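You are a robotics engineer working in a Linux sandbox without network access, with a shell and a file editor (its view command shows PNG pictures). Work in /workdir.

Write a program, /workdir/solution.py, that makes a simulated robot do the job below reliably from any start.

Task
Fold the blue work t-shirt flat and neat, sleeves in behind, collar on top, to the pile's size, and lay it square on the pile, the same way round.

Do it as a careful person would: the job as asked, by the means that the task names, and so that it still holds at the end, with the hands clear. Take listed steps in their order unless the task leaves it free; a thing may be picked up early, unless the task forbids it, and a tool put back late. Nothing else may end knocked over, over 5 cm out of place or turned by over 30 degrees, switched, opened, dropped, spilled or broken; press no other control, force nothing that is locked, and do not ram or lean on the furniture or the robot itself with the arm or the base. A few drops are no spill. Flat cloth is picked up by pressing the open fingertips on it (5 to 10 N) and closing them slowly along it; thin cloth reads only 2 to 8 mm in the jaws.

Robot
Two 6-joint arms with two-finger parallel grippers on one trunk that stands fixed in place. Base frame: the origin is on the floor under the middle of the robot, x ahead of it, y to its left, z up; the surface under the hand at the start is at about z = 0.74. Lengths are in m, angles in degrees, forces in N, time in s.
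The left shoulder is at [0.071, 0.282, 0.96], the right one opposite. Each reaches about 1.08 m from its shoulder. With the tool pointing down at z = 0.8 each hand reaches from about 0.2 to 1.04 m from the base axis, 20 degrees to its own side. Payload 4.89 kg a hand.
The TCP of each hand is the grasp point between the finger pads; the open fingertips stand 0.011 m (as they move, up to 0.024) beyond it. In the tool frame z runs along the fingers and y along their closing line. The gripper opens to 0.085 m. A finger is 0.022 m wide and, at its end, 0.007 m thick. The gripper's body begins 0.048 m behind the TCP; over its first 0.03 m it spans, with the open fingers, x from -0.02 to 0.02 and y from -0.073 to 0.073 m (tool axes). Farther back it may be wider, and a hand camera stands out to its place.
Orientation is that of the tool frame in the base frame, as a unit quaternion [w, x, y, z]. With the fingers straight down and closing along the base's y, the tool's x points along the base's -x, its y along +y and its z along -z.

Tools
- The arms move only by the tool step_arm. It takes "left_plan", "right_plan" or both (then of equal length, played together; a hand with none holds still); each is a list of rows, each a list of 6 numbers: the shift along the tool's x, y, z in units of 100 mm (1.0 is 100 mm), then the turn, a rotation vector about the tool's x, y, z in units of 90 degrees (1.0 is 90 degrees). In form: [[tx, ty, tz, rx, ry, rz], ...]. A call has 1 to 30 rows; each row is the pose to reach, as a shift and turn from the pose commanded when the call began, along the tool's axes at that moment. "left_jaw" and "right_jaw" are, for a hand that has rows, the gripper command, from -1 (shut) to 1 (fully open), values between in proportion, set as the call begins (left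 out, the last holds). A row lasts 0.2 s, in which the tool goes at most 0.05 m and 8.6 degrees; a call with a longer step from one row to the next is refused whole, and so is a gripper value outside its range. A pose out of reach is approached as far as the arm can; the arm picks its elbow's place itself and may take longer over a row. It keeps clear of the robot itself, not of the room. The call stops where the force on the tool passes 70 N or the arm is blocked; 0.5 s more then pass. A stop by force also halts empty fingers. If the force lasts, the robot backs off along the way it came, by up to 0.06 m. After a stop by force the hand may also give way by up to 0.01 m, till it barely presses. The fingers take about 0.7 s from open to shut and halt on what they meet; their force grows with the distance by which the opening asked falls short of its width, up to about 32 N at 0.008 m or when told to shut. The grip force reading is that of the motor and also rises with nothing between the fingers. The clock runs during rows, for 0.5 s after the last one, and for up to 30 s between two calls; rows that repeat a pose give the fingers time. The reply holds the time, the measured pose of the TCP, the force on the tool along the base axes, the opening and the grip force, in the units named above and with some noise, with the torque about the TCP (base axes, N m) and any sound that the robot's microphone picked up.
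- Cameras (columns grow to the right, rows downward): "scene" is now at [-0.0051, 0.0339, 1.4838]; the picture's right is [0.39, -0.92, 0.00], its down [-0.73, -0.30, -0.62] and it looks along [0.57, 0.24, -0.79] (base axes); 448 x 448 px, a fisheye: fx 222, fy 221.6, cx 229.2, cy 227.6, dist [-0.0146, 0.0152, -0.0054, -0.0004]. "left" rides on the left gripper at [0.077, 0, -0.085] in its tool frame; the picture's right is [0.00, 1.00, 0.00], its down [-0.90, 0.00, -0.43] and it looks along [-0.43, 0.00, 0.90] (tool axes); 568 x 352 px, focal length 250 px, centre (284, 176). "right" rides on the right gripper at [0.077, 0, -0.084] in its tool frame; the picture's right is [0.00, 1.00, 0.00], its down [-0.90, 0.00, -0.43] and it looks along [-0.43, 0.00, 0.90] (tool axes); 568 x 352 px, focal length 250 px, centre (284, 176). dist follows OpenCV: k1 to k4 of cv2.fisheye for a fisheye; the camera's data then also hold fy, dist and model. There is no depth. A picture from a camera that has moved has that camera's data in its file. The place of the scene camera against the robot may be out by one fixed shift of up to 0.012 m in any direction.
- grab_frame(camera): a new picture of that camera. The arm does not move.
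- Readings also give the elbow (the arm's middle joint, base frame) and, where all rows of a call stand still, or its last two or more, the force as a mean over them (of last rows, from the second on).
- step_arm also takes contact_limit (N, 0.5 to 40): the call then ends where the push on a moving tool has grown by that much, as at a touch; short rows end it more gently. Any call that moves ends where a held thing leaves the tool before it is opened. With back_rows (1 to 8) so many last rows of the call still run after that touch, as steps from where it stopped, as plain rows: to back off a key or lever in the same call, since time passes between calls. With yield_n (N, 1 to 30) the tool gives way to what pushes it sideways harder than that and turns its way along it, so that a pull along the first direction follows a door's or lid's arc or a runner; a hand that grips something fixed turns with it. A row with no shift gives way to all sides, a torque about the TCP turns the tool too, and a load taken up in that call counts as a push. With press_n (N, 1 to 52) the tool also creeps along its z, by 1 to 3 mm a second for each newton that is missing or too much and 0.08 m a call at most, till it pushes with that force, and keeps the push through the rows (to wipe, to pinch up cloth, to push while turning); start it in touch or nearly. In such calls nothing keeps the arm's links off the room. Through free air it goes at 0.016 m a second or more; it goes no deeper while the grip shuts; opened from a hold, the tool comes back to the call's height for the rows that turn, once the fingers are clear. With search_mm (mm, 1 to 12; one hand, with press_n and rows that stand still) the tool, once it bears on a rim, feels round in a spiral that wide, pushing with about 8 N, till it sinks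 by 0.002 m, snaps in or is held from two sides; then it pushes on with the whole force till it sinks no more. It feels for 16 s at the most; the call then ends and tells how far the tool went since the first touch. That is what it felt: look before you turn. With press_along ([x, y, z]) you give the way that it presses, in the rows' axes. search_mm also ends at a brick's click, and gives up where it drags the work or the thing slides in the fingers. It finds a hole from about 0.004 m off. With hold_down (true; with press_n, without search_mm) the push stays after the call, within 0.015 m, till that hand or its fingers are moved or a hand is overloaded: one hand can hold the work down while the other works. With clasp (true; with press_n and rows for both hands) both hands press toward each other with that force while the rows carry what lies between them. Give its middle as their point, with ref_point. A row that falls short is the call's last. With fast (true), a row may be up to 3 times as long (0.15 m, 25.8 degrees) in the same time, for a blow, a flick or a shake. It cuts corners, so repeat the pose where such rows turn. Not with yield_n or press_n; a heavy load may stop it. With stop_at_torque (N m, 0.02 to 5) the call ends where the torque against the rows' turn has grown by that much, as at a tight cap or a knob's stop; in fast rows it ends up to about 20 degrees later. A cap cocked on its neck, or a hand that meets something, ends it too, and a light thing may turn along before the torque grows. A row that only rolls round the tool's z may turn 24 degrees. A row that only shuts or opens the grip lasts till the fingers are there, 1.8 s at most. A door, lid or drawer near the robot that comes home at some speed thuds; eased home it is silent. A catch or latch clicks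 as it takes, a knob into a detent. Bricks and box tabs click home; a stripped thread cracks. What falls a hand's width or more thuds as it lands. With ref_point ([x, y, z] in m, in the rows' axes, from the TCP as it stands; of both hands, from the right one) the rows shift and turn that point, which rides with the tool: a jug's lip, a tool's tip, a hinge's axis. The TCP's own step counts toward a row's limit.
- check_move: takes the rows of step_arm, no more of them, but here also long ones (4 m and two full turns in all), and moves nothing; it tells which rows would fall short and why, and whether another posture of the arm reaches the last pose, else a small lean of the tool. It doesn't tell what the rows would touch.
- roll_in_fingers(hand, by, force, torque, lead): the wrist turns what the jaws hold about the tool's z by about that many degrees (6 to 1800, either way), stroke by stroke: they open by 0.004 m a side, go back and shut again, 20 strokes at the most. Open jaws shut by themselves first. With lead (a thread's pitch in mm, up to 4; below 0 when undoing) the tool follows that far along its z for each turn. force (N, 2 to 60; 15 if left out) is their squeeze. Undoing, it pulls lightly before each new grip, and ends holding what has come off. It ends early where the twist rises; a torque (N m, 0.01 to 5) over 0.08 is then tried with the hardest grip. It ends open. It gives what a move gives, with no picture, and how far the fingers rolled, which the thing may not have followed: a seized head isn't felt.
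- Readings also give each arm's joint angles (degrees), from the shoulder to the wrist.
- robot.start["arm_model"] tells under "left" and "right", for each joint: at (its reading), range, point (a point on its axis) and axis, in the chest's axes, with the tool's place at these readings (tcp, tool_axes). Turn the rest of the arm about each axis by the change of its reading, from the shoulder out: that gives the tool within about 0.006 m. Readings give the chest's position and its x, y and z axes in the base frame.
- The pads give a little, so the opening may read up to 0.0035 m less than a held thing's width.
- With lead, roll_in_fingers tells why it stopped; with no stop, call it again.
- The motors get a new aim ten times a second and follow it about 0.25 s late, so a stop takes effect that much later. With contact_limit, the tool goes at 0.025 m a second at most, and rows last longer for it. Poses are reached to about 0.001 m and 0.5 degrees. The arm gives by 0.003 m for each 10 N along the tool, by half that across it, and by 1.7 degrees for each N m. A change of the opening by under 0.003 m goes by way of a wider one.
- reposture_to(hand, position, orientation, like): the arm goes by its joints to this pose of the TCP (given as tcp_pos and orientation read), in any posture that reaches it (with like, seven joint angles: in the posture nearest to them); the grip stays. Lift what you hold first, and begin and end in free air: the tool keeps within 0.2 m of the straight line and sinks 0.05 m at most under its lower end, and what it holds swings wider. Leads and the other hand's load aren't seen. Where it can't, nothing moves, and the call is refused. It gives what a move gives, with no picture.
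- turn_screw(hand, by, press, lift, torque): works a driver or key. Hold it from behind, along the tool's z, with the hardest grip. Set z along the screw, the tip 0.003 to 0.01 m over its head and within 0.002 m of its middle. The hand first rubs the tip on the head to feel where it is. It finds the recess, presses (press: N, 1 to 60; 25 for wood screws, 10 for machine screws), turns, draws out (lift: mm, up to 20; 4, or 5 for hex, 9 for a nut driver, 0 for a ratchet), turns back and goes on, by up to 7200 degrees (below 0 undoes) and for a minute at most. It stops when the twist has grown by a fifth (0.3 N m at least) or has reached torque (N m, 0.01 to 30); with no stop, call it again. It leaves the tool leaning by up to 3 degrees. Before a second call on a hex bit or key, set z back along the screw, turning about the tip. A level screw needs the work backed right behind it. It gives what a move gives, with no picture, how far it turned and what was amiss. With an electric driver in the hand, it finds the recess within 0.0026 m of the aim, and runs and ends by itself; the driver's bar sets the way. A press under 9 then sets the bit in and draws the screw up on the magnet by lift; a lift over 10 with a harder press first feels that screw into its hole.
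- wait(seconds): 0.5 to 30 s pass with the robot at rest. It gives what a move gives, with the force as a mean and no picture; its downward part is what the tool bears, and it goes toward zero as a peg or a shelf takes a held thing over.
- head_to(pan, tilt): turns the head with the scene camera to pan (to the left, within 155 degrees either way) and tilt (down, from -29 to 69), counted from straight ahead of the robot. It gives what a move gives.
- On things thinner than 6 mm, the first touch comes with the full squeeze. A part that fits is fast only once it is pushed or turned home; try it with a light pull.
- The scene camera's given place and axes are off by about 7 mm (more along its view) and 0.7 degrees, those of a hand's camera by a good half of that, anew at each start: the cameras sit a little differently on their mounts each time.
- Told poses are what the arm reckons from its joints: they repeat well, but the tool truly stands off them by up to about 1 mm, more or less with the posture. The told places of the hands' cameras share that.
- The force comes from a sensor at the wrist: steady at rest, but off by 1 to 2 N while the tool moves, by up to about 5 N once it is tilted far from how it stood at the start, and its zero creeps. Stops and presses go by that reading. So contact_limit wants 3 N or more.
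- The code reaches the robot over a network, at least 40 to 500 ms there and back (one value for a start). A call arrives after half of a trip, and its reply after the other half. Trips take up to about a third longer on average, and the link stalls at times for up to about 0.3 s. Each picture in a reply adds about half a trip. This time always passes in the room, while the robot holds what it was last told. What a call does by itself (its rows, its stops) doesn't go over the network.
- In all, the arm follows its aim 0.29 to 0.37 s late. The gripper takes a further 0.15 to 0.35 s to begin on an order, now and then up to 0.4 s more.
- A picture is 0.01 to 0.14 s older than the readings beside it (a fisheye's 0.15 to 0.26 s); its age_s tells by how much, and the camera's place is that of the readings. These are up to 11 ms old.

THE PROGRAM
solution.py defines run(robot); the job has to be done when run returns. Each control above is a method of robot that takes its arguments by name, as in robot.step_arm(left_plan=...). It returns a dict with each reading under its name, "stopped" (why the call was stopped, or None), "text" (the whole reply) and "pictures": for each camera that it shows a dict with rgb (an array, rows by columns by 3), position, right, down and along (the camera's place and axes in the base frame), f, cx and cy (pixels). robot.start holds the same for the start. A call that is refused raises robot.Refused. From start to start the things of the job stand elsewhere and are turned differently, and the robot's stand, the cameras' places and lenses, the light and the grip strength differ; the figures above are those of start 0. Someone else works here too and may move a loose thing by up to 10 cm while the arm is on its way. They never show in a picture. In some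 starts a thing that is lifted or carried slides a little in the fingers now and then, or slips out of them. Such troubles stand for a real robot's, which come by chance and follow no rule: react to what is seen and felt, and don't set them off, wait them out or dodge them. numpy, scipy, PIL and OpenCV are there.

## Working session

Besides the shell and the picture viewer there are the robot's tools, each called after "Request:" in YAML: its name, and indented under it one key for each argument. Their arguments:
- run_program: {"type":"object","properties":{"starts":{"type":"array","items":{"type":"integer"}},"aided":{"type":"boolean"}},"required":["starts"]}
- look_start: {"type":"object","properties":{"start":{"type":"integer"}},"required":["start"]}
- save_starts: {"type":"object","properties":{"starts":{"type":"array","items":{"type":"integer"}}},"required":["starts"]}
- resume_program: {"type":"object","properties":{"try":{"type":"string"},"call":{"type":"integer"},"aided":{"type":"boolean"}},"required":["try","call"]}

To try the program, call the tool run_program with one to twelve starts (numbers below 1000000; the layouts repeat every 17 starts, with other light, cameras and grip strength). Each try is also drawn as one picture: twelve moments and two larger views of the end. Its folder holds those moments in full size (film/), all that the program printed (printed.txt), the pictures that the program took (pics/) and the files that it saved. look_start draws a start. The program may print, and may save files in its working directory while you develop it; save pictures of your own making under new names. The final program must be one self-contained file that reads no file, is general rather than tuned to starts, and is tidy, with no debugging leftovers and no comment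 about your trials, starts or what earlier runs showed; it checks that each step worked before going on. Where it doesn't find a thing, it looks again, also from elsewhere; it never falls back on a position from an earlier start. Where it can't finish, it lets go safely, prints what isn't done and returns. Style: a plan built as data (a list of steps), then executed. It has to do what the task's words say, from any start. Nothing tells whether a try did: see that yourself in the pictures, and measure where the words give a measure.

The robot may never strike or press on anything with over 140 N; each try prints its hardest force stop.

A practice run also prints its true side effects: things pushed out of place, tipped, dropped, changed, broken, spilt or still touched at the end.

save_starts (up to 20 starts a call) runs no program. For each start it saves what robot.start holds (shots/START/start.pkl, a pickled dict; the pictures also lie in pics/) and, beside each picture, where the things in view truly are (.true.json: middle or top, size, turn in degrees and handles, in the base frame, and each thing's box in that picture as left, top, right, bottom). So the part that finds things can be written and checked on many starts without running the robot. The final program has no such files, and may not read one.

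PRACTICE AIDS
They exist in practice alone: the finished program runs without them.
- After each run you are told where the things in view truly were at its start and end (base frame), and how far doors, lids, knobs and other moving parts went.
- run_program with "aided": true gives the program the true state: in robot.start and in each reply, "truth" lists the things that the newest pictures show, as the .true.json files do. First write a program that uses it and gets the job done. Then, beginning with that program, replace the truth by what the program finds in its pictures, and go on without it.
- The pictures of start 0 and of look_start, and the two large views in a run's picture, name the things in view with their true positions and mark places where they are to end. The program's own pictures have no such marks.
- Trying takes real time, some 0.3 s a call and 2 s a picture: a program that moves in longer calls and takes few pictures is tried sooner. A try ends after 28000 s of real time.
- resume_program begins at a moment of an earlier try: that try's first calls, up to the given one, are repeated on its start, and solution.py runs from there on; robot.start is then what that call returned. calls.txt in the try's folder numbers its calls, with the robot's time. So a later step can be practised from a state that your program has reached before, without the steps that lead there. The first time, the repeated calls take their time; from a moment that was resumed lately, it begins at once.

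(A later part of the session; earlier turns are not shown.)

View /tmp/ov0.png

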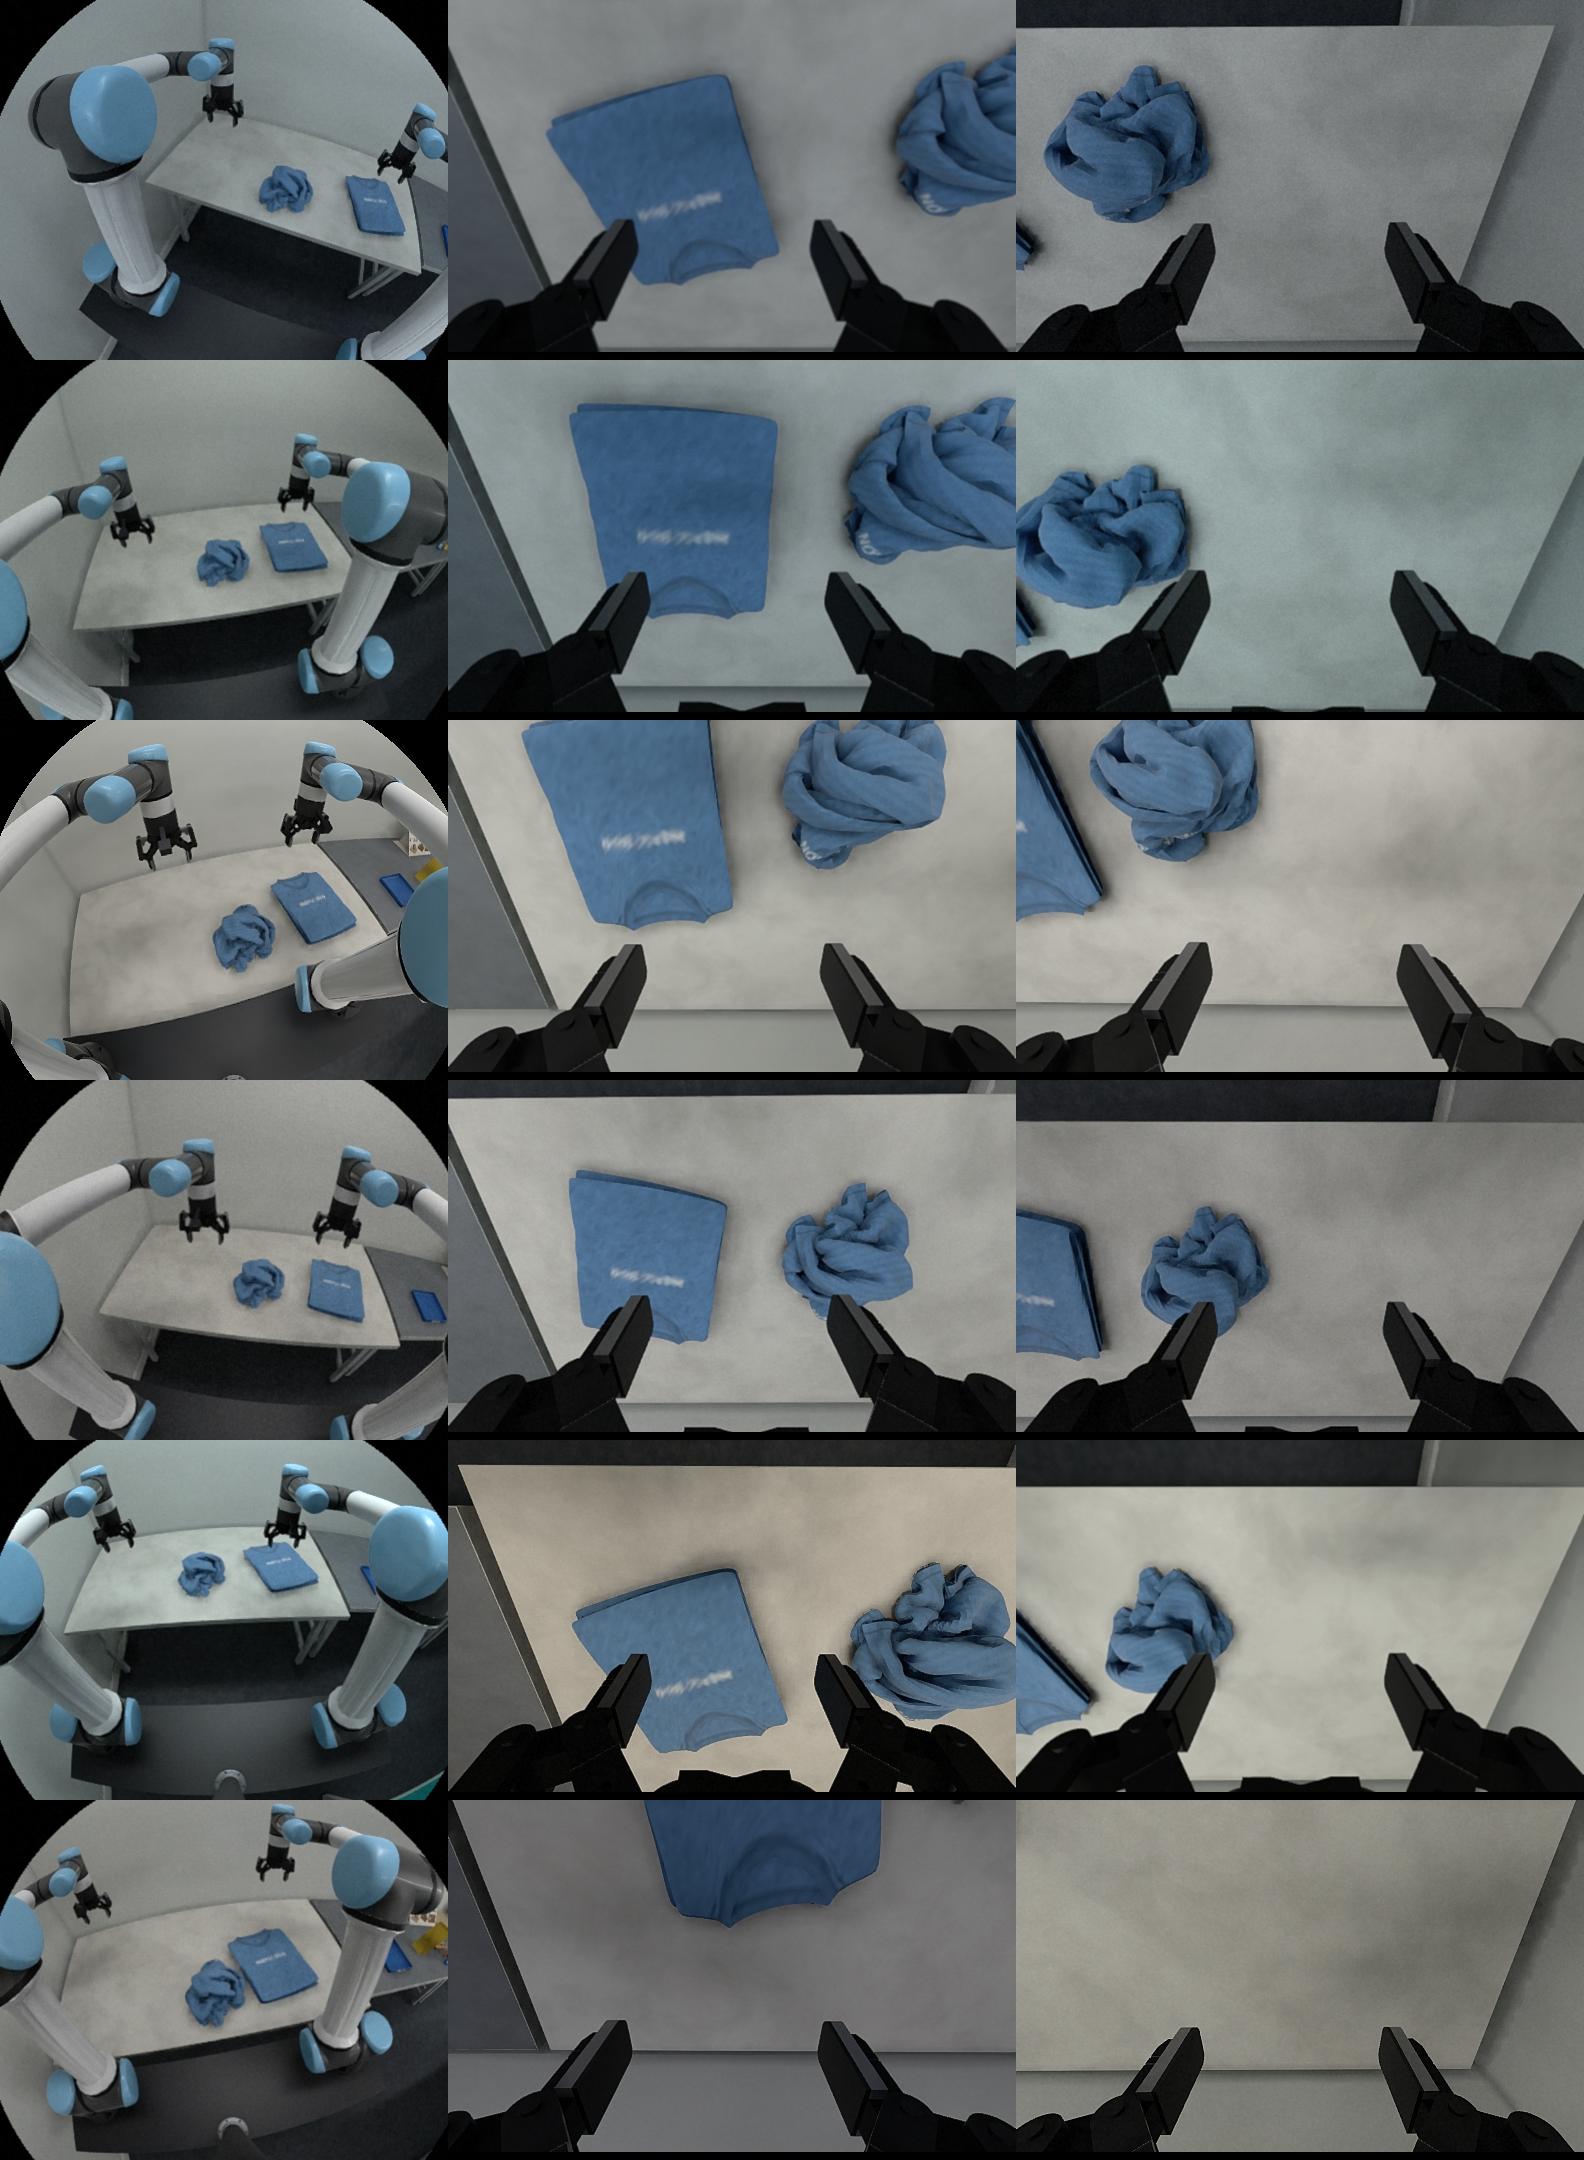

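View /tmp/ov1.png

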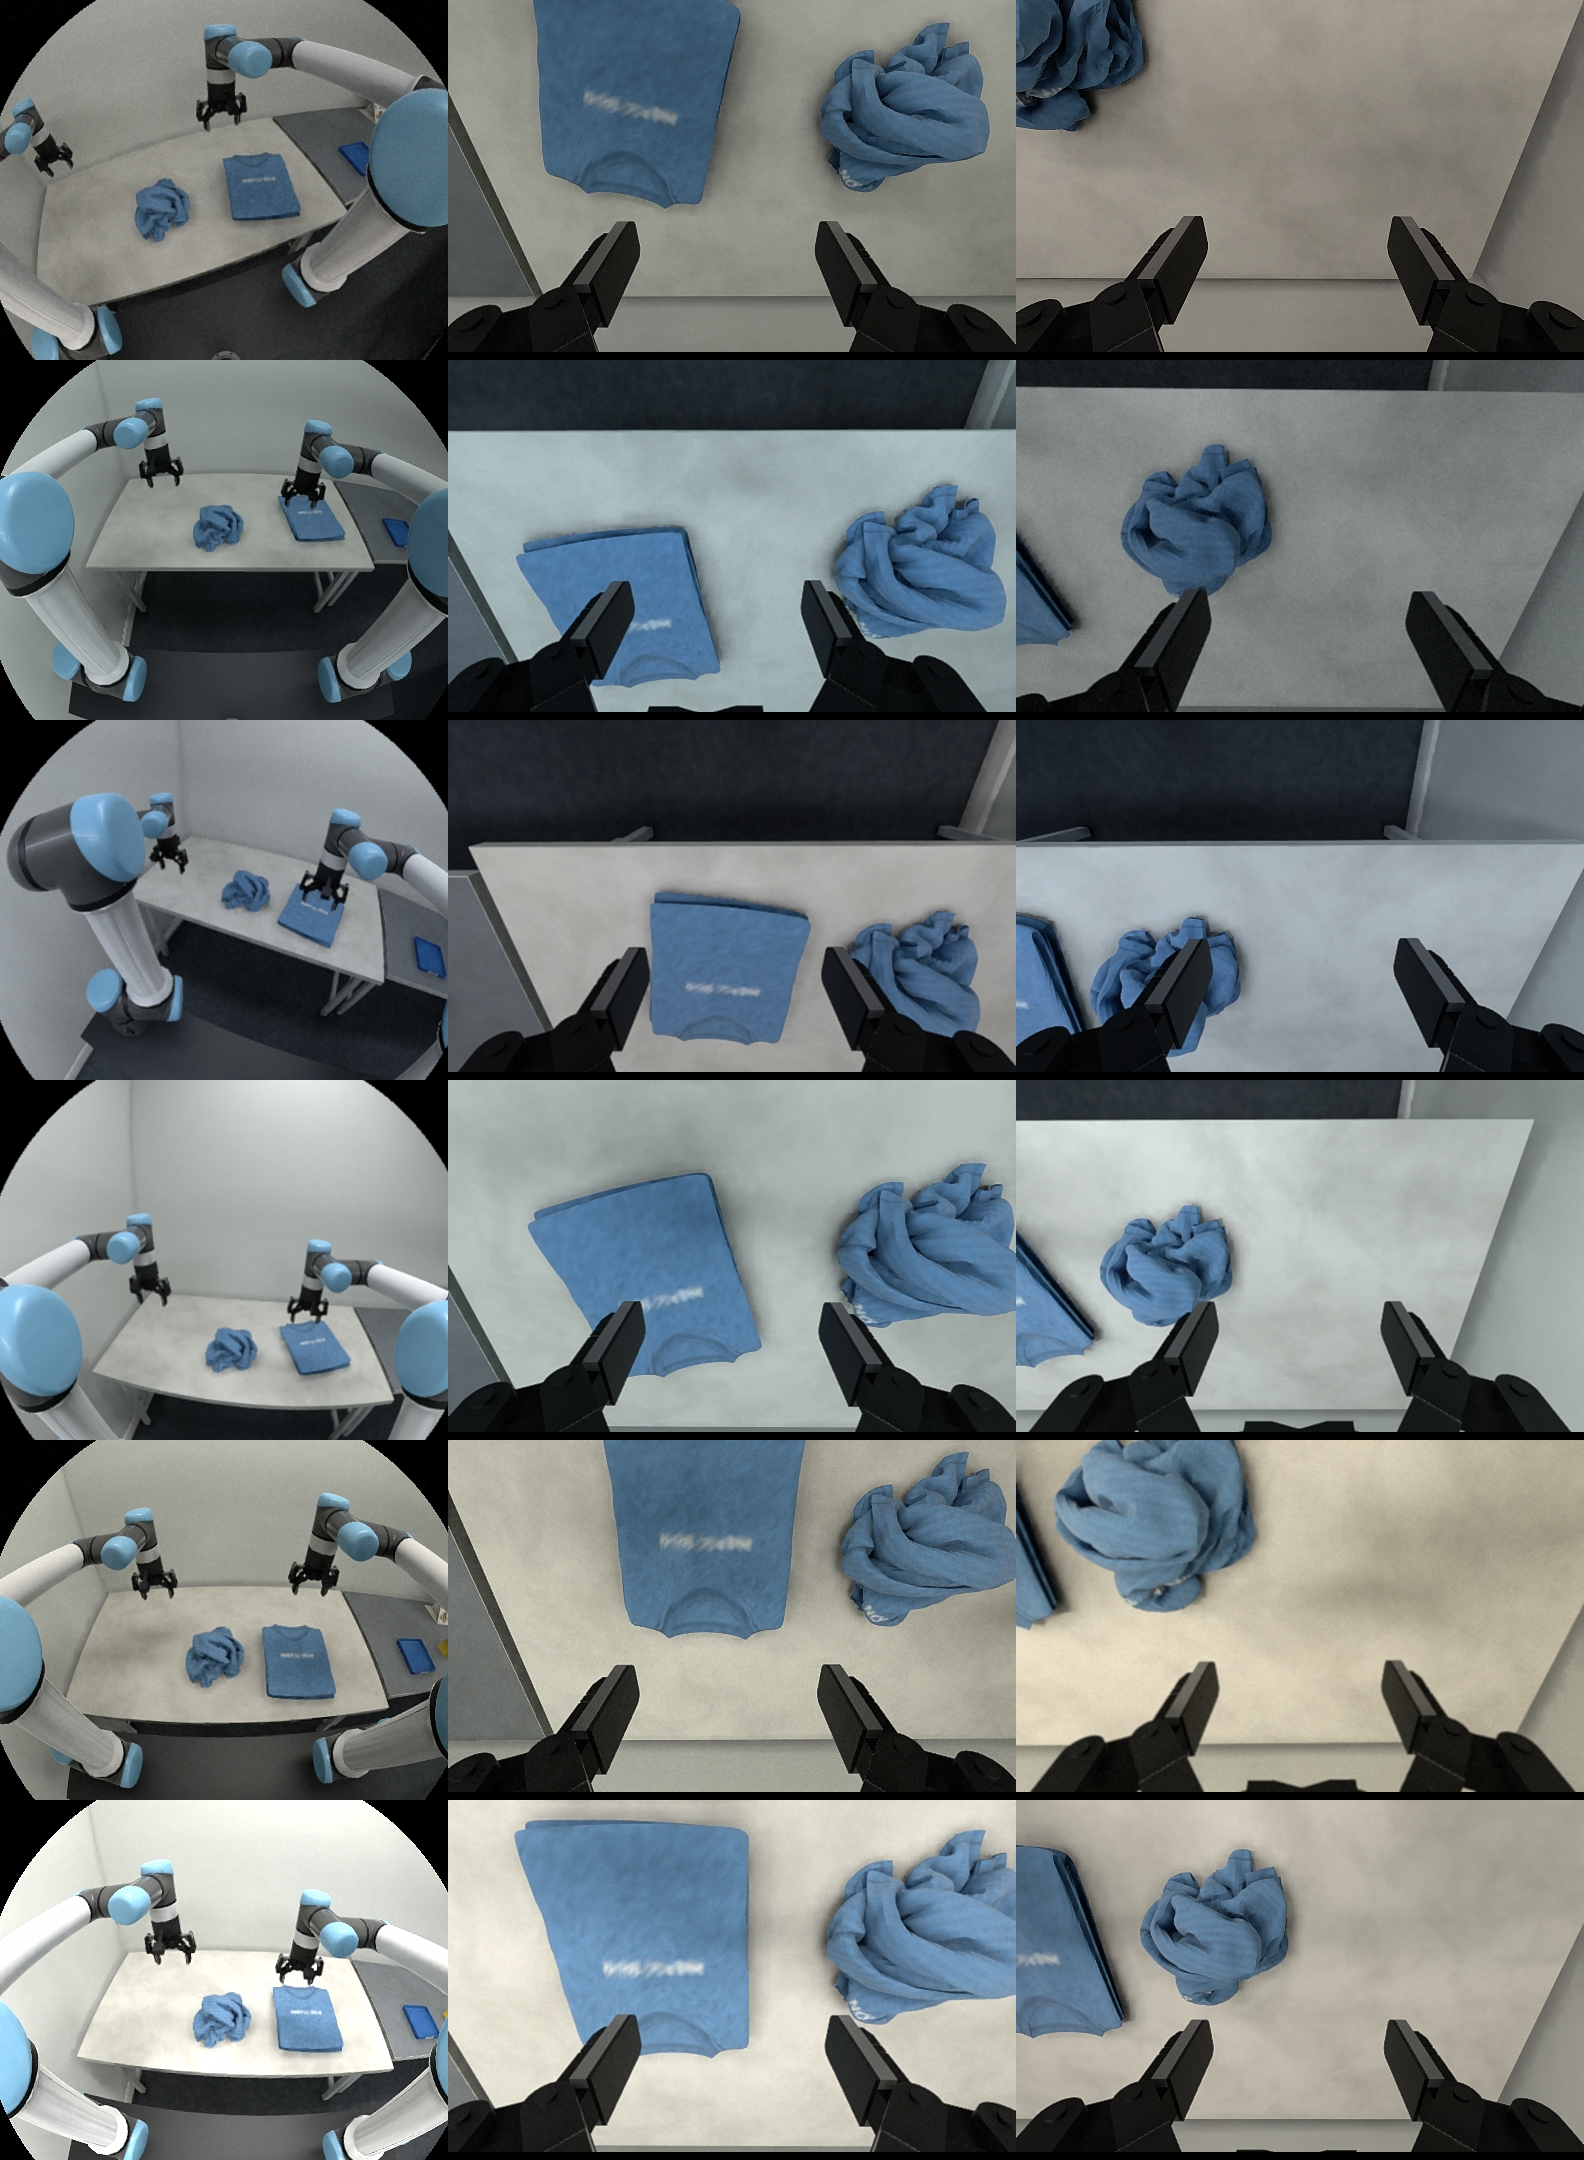

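View /tmp/ov2.png

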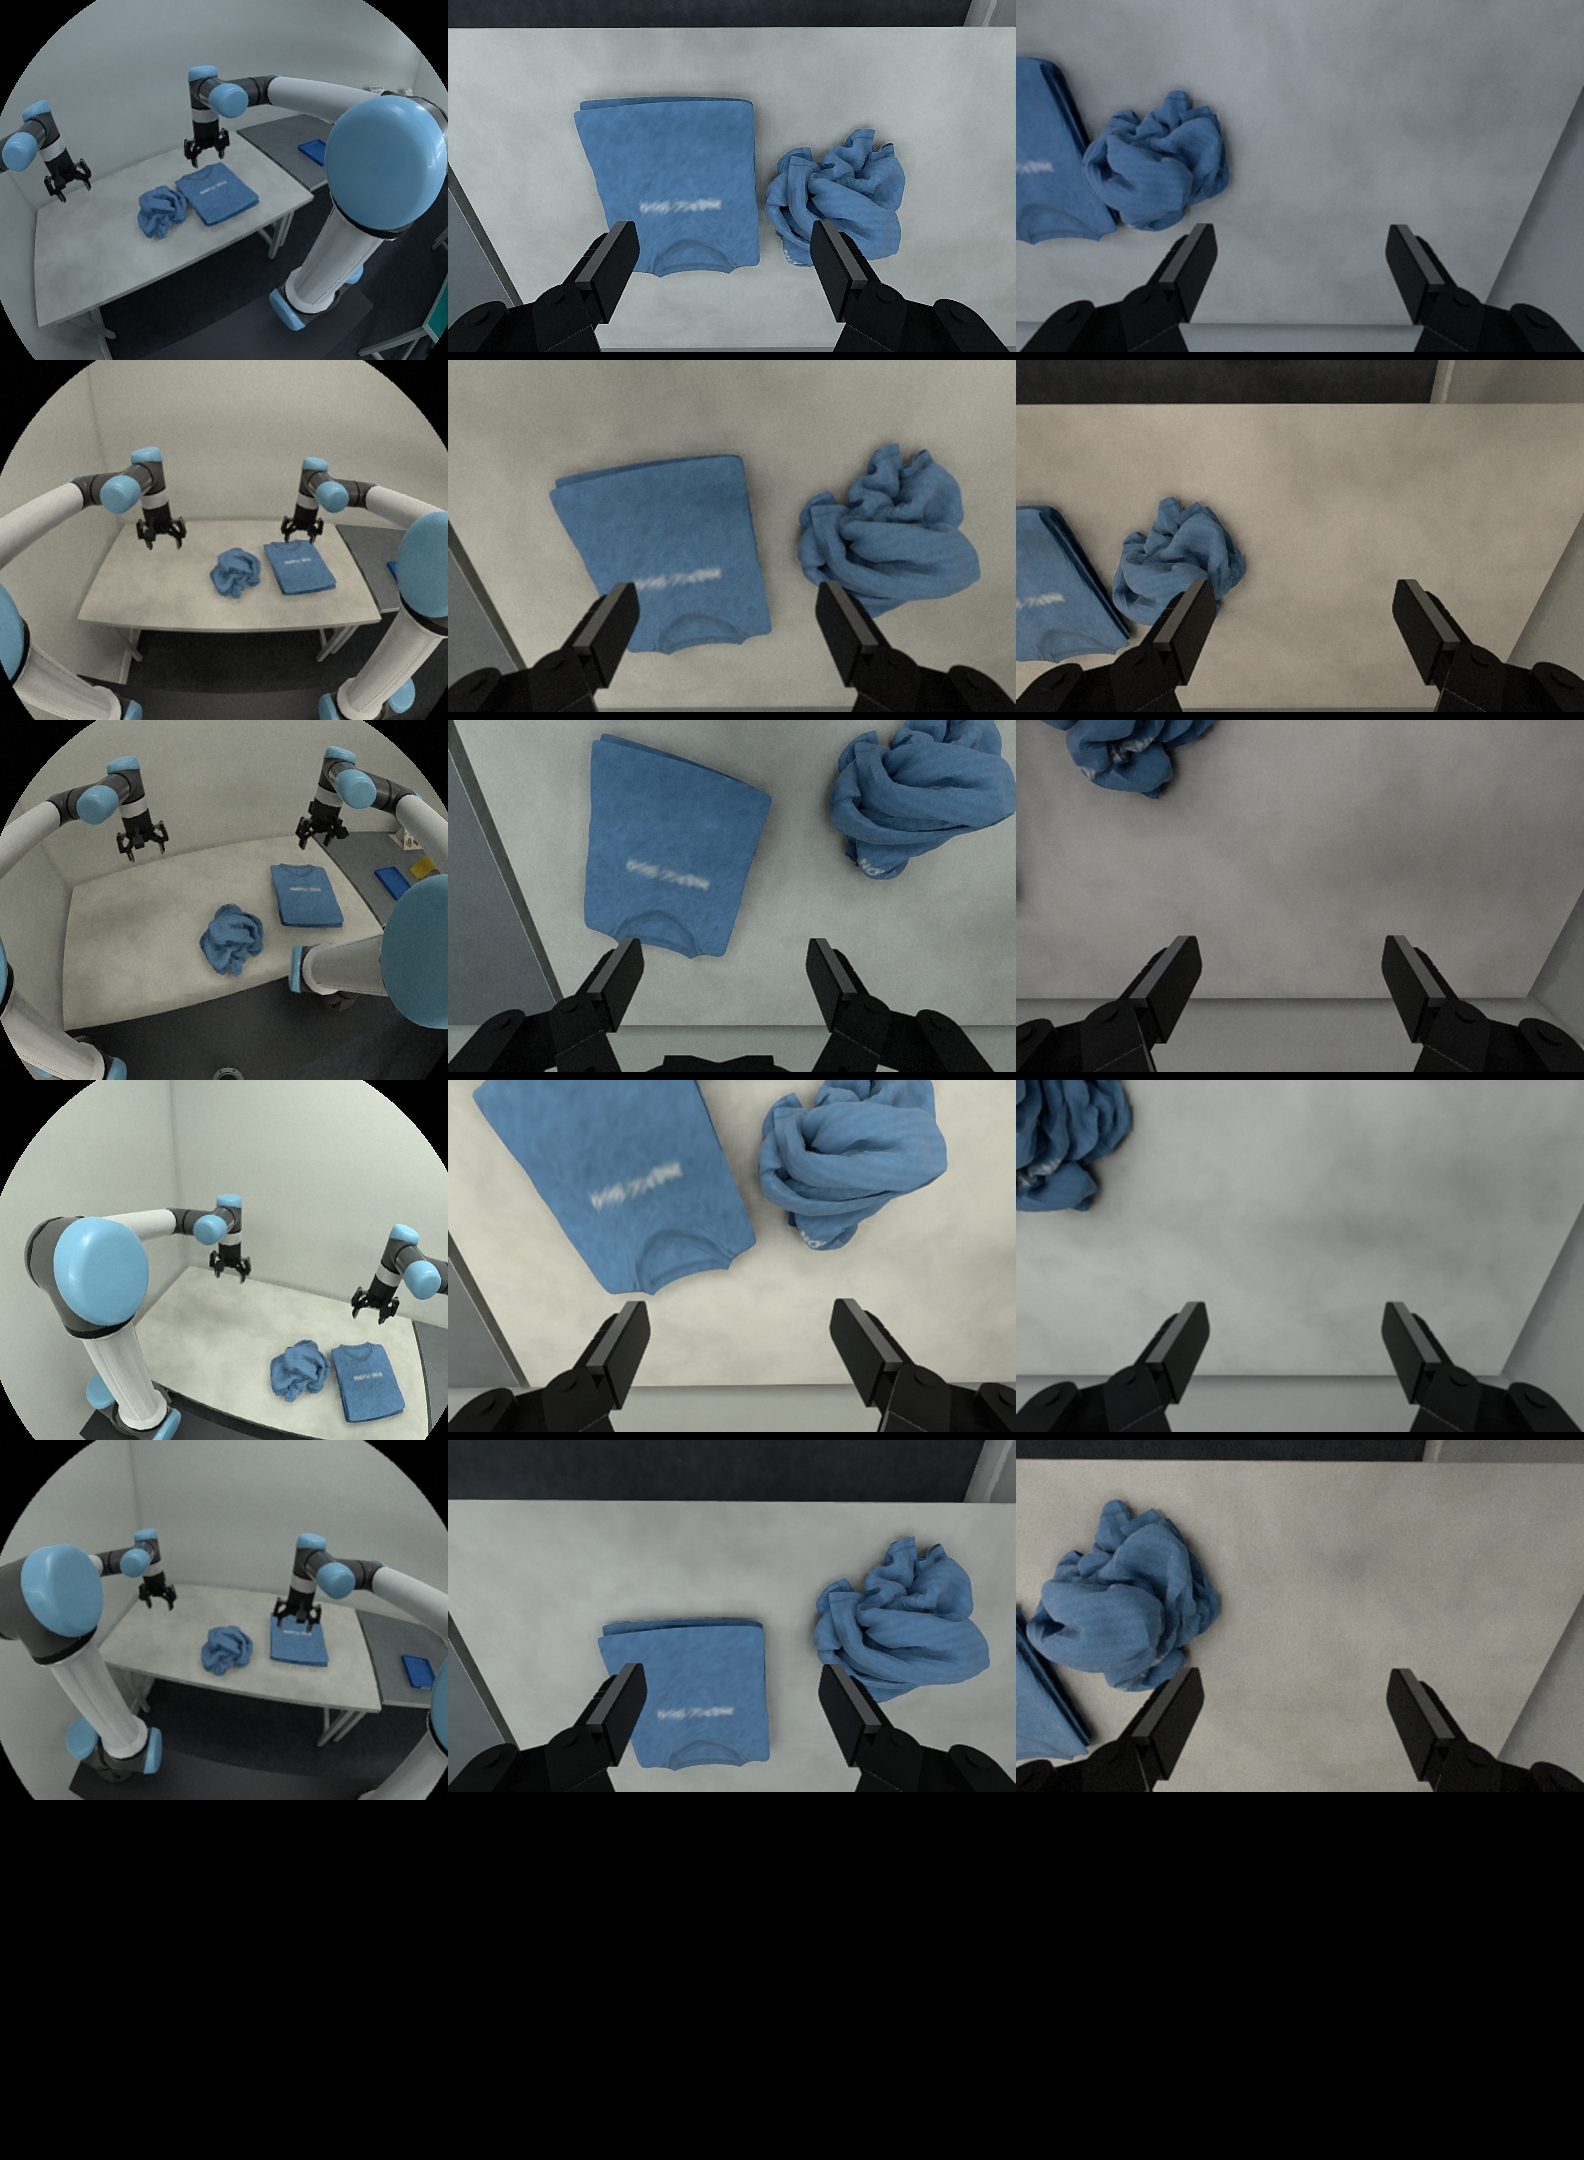

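```bash
mkdir -p /workdir/dev; cd /workdir; cat > dev/util.py <<'EOF'
import numpy as np, cv2, pickle, json
from PIL import Image
def project(c,P):
    d=np.asarray(P,float)-np.asarray(c['position'])
    x=d@np.asarray(c['right']);y=d@np.asarray(c['down']);z=d@np.asarray(c['along'])
    if c.get('model')=='fisheye':
        r=np.hypot(x,y)+1e-12; th=np.arctan2(r,z); k=c['dist']
        t=th*(1+k[0]*th**2+k[1]*th**4+k[2]*th**6+k[3]*th**8)
        return np.stack([c['cx']+c['f']*t*x/r,c['cy']+c['fy']*t*y/r],-1),th<1.5
    zz=np.where(z>1e-3,z,1e-3)
    return np.stack([c['cx']+c['f']*x/zz,c['cy']+c['f']*y/zz],-1),z>1e-3
def ortho(c,z=0.74,x0=0.0,x1=1.4,y0=-1.0,y1=1.2,res=0.004):
    xs=np.arange(x1,x0,-res);ys=np.arange(y1,y0,-res)
    X,Y=np.meshgrid(xs,ys,indexing='ij')
    uv,ok=project(c,np.stack([X,Y,np.full_like(X,z)],-1))
    uv[~ok]=-10
    return cv2.remap(c['rgb'],uv[...,0].astype('f4'),uv[...,1].astype('f4'),cv2.INTER_LINEAR)
def loadpic(p):
    c=json.load(open(p[:-4]+'.json')); c['rgb']=np.array(Image.open(p).convert('RGB'))
    for k in ('position','right','down','along'): c[k]=np.array(c[k])
    return c
EOF
python3 - <<'EOF'
import sys; sys.path.insert(0,'dev')
from util import *
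ims=[]
for i in (0,2,4,8,14,16):
    d=pickle.load(open(f'shots/{i}/start.pkl','rb'))
    o=ortho(d['pictures']['scene']).copy()
    for x in np.arange(0,1.41,0.2): cv2.line(o,(0,int((1.4-x)/.004)),(550,int((1.4-x)/.004)),(255,0,0),1); cv2.putText(o,f'{x:.1f}',(0,int((1.4-x)/.004)),0,0.4,(255,255,0))
    for y in np.arange(-1,1.21,0.2): cv2.line(o,(int((1.2-y)/.004),0),(int((1.2-y)/.004),350),(255,0,0),1); cv2.putText(o,f'{y:.1f}',(int((1.2-y)/.004),10),0,0.4,(255,255,0))
    ims.append(o)
Image.fromarray(np.vstack([np.hstack(ims[:2]),np.hstack(ims[2:4]),np.hstack(ims[4:])])).save('/tmp/a.png')
EOF
```

```text
(no output)
```

View /tmp/a.png

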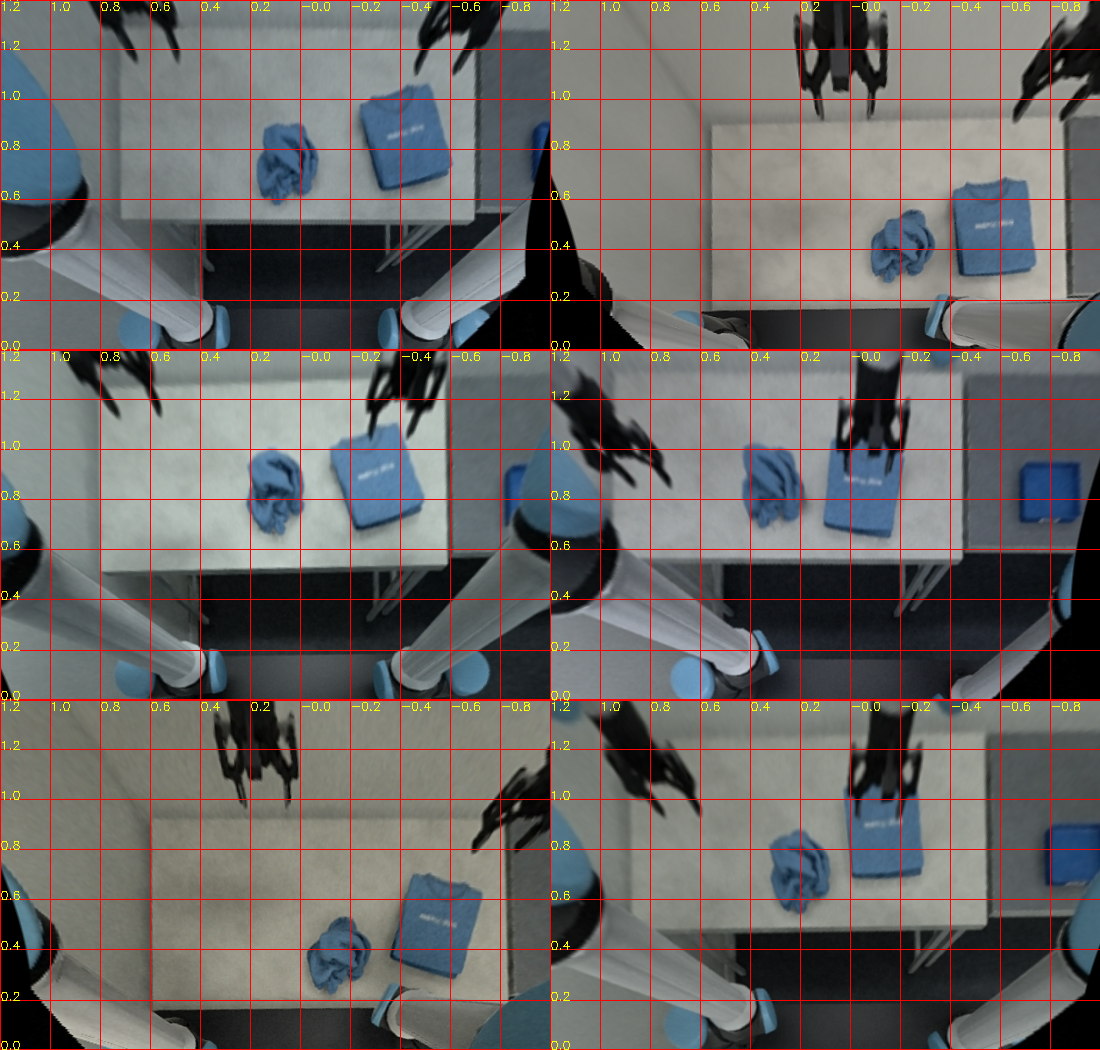

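```bash
cd /workdir
cat > dev/base.py <<'EOF'
import time
import numpy as np
import cv2
from scipy.spatial.transform import Rotation as Rot

HANDS = ("left", "right")
DOWN = np.diag([-1.0, 1.0, -1.0])
TABLE = 0.74

def tool(yaw=0.0, tilt=0.0, roll=0.0):
    return Rot.from_euler("ZYX", [yaw, -tilt, roll], degrees=True).as_matrix() @ DOWN

class Rig:
    def __init__(self, robot):
        self.robot = robot
        self.obs = robot.start
        self.aim = {h: self.pose(h) for h in HANDS}
        self.t0 = time.time()
        self.n = 0
    def pose(self, h):
        w, x, y, z = self.obs[h + "_orientation"]
        return np.array(self.obs[h + "_tcp_pos"], float), Rot.from_quat([x, y, z, w]).as_matrix()
    def log(self, tag=""):
        o = self.obs
        print(f"[{time.time()-self.t0:.0f}s real, {o['time']:.1f} sim] {tag}", o.get("stopped") or "",
              *[f"{h[0]}:{np.round(o[h+'_tcp_pos'],3).tolist()} F{o[h+'_ft_force']} w{o[h+'_width']}" for h in HANDS], flush=True)
    def truth(self):
        for t in self.obs.get("truth", []) or []:
            if t["name"].startswith("blue work"): return t
    def play(self, paths, jaws=None, **opt):
        n = len(next(iter(paths.values())))
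        for i in range(0, n, 30):
            args = dict(opt)
            for h, path in paths.items():
                p0, r0 = self.aim[h]
                args[h + "_plan"] = [[*(r0.T @ (p - p0) * 10).tolist(), *(Rot.from_matrix(r0.T @ r).as_rotvec() / (np.pi / 2)).tolist()] for p, r in path[i:i + 30]]
                if jaws and h in jaws: args[h + "_jaw"] = float(np.clip(jaws[h] / 0.0425 - 1, -1, 1))
            self.obs = self.robot.step_arm(**args)
            for h, path in paths.items():
                p, r = path[i:i + 30][-1]
                mp, mr = self.pose(h)
                turn = Rot.from_matrix(r.T @ mr).magnitude()
                exact = not self.obs["stopped"] and "press_n" not in opt and np.linalg.norm(p - mp) < 0.004
                self.aim[h] = (p if exact else mp, r if turn < 0.02 else mr)
            if self.obs["stopped"]: return False
        return True
    def route(self, ways, step=0.045, turn=8.0):
        """ways: list of {hand: (pos, rot)}"""
        hands = sorted({h for w in ways for h in w})
        at = {h: self.aim[h] for h in hands}
        paths = {h: [] for h in hands}
        for w in ways:
            to = {h: at[h] for h in hands}
            for h, (p, r) in w.items():
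                to[h] = (at[h][0] if p is None else np.array(p, float), at[h][1] if r is None else r)
            rv = {h: Rot.from_matrix(at[h][1].T @ to[h][1]).as_rotvec() for h in hands}
            n = max(1, *[int(np.ceil(max(np.linalg.norm(to[h][0] - at[h][0]) / step, np.degrees(np.linalg.norm(rv[h])) / turn))) for h in hands])
            for k in range(1, n + 1):
                for h in hands:
                    paths[h].append((at[h][0] + (to[h][0] - at[h][0]) * k / n, at[h][1] @ Rot.from_rotvec(rv[h] * k / n).as_matrix()))
            at = to
        return paths
    def move(self, *ways, step=0.045, turn=8.0, jaws=None, **opt):
        return self.play(self.route(ways, step, turn), jaws, **opt)
    def hold(self, hands, rows=1, jaws=None, **opt):
        return self.play({h: [self.aim[h]] * rows for h in hands}, jaws, **opt)
    def frame(self, cam):
        self.obs = {**self.obs, **self.robot.grab_frame(camera=cam)}
        return self.obs["pictures"][cam]
EOF
cat > dev/e1.py <<'EOF'
def run(robot):
    g = Rig(robot)
    t = g.truth(); print(t)
    c = np.array(t["own_corners"][0])
    o = robot.head_to(pan=0, tilt=35); print(o["text"], list(o["pictures"]))
    g.move({"left": ([c[0]+0.012, c[1], 0.80], tool(0)), "right": ([0.45,-0.45,1.1],None)}, jaws={"left": 0.04}); g.log("above")
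    print(g.obs["text"], list(g.obs["pictures"]), list(g.obs))
    g.frame("left"); g.log("frame")
    g.move({"left": ([c[0]+0.012, c[1], 0.745], None)}, contact_limit=5); g.log("touch")
    print(g.obs["text"])
    g.hold(["left"], 5, press_n=7); g.log("press")
    g.hold(["left"], 8, jaws={"left": 0}, press_n=7); g.log("close")
    print(g.obs["text"])
    g.move({"left": ([c[0]+0.012, c[1], 0.9], None)}); g.log("up")
    g.frame("left"); g.log("frame")
    g.move({"left": ([0.6, 0.15, 1.3], tool(0,30))},{"left": ([0.6, 0.15, 1.7], tool(-20,90))}); g.log("high")
    print(g.obs["text"])
    g.frame("scene"); g.log("frame"); print(g.truth())
    g.obs = robot.wait(seconds=3); g.log("wait")
    g.frame("scene"); g.log("frame"); print(g.truth())
EOF
cat dev/base.py dev/e1.py > solution.py
```

```text
(no output)
```

Request:
run_program:
  starts: [11]
  aided: true

```text
start 11: the program ran to its end; ended at 25 s after 12 calls; force stops 0; side effects: work tee is still touched; picture: runs/003_start11/film.png
truly, at the start (base frame, m): blue work t-shirt middle [0.564, 0.065, 0.781], its own corners (two of the hem, then the upper outer ends) [[0.436, 0.127, 0.742], [0.567, 0.083, 0.741], [0.469, 0.001, 0.743], [0.506, 0.153, 0.741]], the middle of its top edge [0.701, 0.038, 0.749], 13% lying open; folded work t-shirt middle [0.608, -0.291, 0.769], turned -89.0 degrees; folded work t-shirt middle [0.614, -0.299, 0.749], turned -92.0 degrees
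truly, at the end (base frame, m): blue work t-shirt middle [0.635, 0.133, 1.249], its own corners (two of the hem, then the upper outer ends) [[0.623, 0.142, 1.682], [0.691, 0.147, 1.248], [0.59, 0.032, 0.923], [0.685, 0.169, 1.164]], the middle of its top edge [0.571, 0.191, 1.006], 7% lying open; folded work t-shirt middle [0.608, -0.291, 0.769], turned -89.0 degrees; folded work t-shirt middle [0.614, -0.299, 0.749], turned -92.0 degrees
 -24.3]
right_elbow: [-0.0499, -0.3619, 1.366]
left joints allow a turn about the tool's z of: [190.0, -150.0]
chest position: [0.0001, -0.0, 0.9601]
chest axes: [[1.0, 0.0, 0.0001], [0.0, 1.0, 0.0001], [-0.0001, -0.0001, 1.0]]
head pan, tilt: [0.0, 35.1]
[60s real, 16.0 sim] up  l:[0.446, 0.128, 0.897] F[0.0, 0.7, -1.4] w0.0026 r:[0.45, -0.449, 1.1] F[-0.1, -0.5, -0.1] w0.0851
[61s real, 16.0 sim] frame  l:[0.446, 0.128, 0.897] F[0.0, 0.7, -1.4] w0.0026 r:[0.45, -0.449, 1.1] F[-0.1, -0.5, -0.1] w0.0851
[89s real, 20.7 sim] high  l:[0.599, 0.15, 1.698] F[-0.4, -0.4, -1.7] w0.0026 r:[0.45, -0.449, 1.1] F[-0.2, -0.8, -0.2] w0.0851
time: 20.7
left_tcp_pos: [0.5992, 0.1496, 1.6977]
left_orientation: [0.694, 0.121, 0.699, -0.12]
left_ft_force: [-0.4, -0.4, -1.7]
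left_wrist_torque: [0.01, -0.05, 0.06]
left_width: 0.0026
left_grip_force: 3.7
left_joint angles: [9.6, 1.3, 0.0, 55.6, 146.5, 79.9, -0.1]
left_elbow: [0.0679, 0.4111, 1.385]
right_tcp_pos: [0.4498, -0.4494, 1.0998]
right_orientation: [0.0, 0.001, 1.0, 0.0]
right_ft_force: [-0.2, -0.8, -0.2]
right_wrist_torque: [0.14, -0.02, 0.0]
right_width: 0.0851
right_grip_force: 0.2
right_joint angles: [-24.4, -17.0, 0.0, 110.6, 93.7, 90.0, -24.3]
right_elbow: [-0.05, -0.362, 1.366]
left joints allow a turn about the tool's z of: [170.0, -170.0]
chest position: [0.0002, -0.0, 0.9601]
chest axes: [[1.0, 0.0, 0.0], [0.0, 1.0, 0.0], [0.0, 0.0, 1.0]]
head pan, tilt: [0.0, 35.1]
[92s real, 20.7 sim] frame  l:[0.599, 0.15, 1.698] F[-0.4, -0.4, -1.7] w0.0026 r:[0.45, -0.449, 1.1] F[-0.2, -0.8, -0.2] w0.0851
{'name': 'blue work t-shirt', 'centre': [0.634, 0.122, 1.249], 'corners': [[0.735, 0.076, 1.154], [0.613, 0.219, 1.228], [0.574, 0.193, 1.212], [0.586, 0.007, 0.932]], 'top_z': 1.712, 'own_corners': [[0.624, 0.142, 1.682], [0.691, 0.127, 1.249], [0.564, 0.021, 0.926], [0.69, 0.148, 1.163]], 'lies_open': 0.07, 'neck': [0.584, 0.186, 1.004]}
[104s real, 24.4 sim] wait  l:[0.599, 0.15, 1.697] F[-0.1, -0.2, -2.4] w0.002 r:[0.45, -0.45, 1.1] F[0.4, -0.3, -0.2] w0.0851
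[105s real, 24.4 sim] frame  l:[0.599, 0.15, 1.697] F[-0.1, -0.2, -2.4] w0.002 r:[0.45, -0.45, 1.1] F[0.4, -0.3, -0.2] w0.0851
{'name': 'blue work t-shirt', 'centre': [0.636, 0.133, 1.249], 'corners': [[0.744, 0.108, 1.153], [0.594, 0.22, 1.229], [0.561, 0.187, 1.213], [0.6, 0.027, 0.935]], 'top_z': 1.712, 'own_corners': [[0.623, 0.142, 1.682], [0.691, 0.148, 1.248], [0.59, 0.032, 0.923], [0.686, 0.17, 1.164]], 'lies_open': 0.07, 'neck': [0.571, 0.19, 1.005]}
```

```bash
cd /workdir; ls -R runs/003_start11; cat runs/003_start11/calls.txt; grep -E "^\[|\['|contact|press|stopp" runs/003_start11/printed.txt | cut -c1-600
```

```text
runs/003_start11:
calls.txt
film
film.png
pics
printed.txt
solution.py

runs/003_start11/film:
00_0s.png
01_6s.png
02_6s.png
03_15s.png
04_15s.png
05_21s.png
06_21s.png
07_21s.png
08_21s.png
09_25s.png
10_25s.png
11_25s.png

runs/003_start11/pics:
000_left.json
000_left.png
000_right.json
000_right.png
000_scene.json
000_scene.png
003_left.json
003_left.png
010_left.json
010_left.png
013_scene.json
013_scene.png
015_scene.json
015_scene.png
1 1.2 s head_to
2 3.4 s step_arm
3 3.5 s grab_frame
4 5.9 s step_arm
5 7.6 s step_arm
6 14.7 s step_arm
7 16.0 s step_arm
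8 16.1 s grab_frame
9 20.7 s step_arm
10 20.8 s grab_frame
11 24.4 s wait
12 24.5 s grab_frame
[2s real, 3.4 sim] above  l:[0.447, 0.127, 0.8] F[0.5, 0.5, -0.3] w0.0403 r:[0.449, -0.45, 1.1] F[0.4, -0.1, -0.7] w0.0851
head pan, tilt: [0.0, 35.1] [] ['stopped', 'text', 'time', 'left_tcp_pos', 'left_orientation', 'left_ft_force', 'left_wrist_torque', 'left_width', 'left_grip_force', 'left_joint angles', 'left_elbow', 'right_tcp_pos', 'right_orientation', 'right_ft_force', 'right_wrist_torque', 'right_width', 'right_grip_force', 'right_joint angles', 'right_elbow', "left joints allow a turn about the tool's z of", "right joints allow a turn about the tool's z of", 'chest position', 'chest axes', 'head pan, tilt', 'truth', 'pictures']
[2s real, 3.4 sim] frame  l:[0.447, 0.127, 0.8] F[0.5, 0.5, -0.3] w0.0403 r:[0.449, -0.45, 1.1] F[0.4, -0.1, -0.7] w0.0851
[12s real, 5.9 sim] touch stopped in row 2 (left hand): the force on the tool changed by as much as was asked; the commanded pose now lies on the row's line, as far along as the tool got l:[0.448, 0.127, 0.767] F[-0.1, 0.0, 2.6] w0.0403 r:[0.45, -0.45, 1.1] F[0.7, 0.2, -0.2] w0.0851
stopped in row 2 (left hand): the force on the tool changed by as much as was asked; the commanded pose now lies on the row's line, as far along as the tool got
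[20s real, 7.6 sim] press  l:[0.448, 0.127, 0.766] F[-0.5, -0.5, 6.4] w0.0409 r:[0.45, -0.45, 1.1] F[0.5, -0.3, 0.0] w0.0851
[52s real, 14.7 sim] close  l:[0.449, 0.127, 0.766] F[-1.1, -0.5, 7.2] w0.0033 r:[0.45, -0.45, 1.1] F[0.3, -0.2, -0.2] w0.0851
[60s real, 16.0 sim] up  l:[0.446, 0.128, 0.897] F[0.0, 0.7, -1.4] w0.0026 r:[0.45, -0.449, 1.1] F[-0.1, -0.5, -0.1] w0.0851
[61s real, 16.0 sim] frame  l:[0.446, 0.128, 0.897] F[0.0, 0.7, -1.4] w0.0026 r:[0.45, -0.449, 1.1] F[-0.1, -0.5, -0.1] w0.0851
[89s real, 20.7 sim] high  l:[0.599, 0.15, 1.698] F[-0.4, -0.4, -1.7] w0.0026 r:[0.45, -0.449, 1.1] F[-0.2, -0.8, -0.2] w0.0851
[92s real, 20.7 sim] frame  l:[0.599, 0.15, 1.698] F[-0.4, -0.4, -1.7] w0.0026 r:[0.45, -0.449, 1.1] F[-0.2, -0.8, -0.2] w0.0851
[104s real, 24.4 sim] wait  l:[0.599, 0.15, 1.697] F[-0.1, -0.2, -2.4] w0.002 r:[0.45, -0.45, 1.1] F[0.4, -0.3, -0.2] w0.0851
[105s real, 24.4 sim] frame  l:[0.599, 0.15, 1.697] F[-0.1, -0.2, -2.4] w0.002 r:[0.45, -0.45, 1.1] F[0.4, -0.3, -0.2] w0.0851
```

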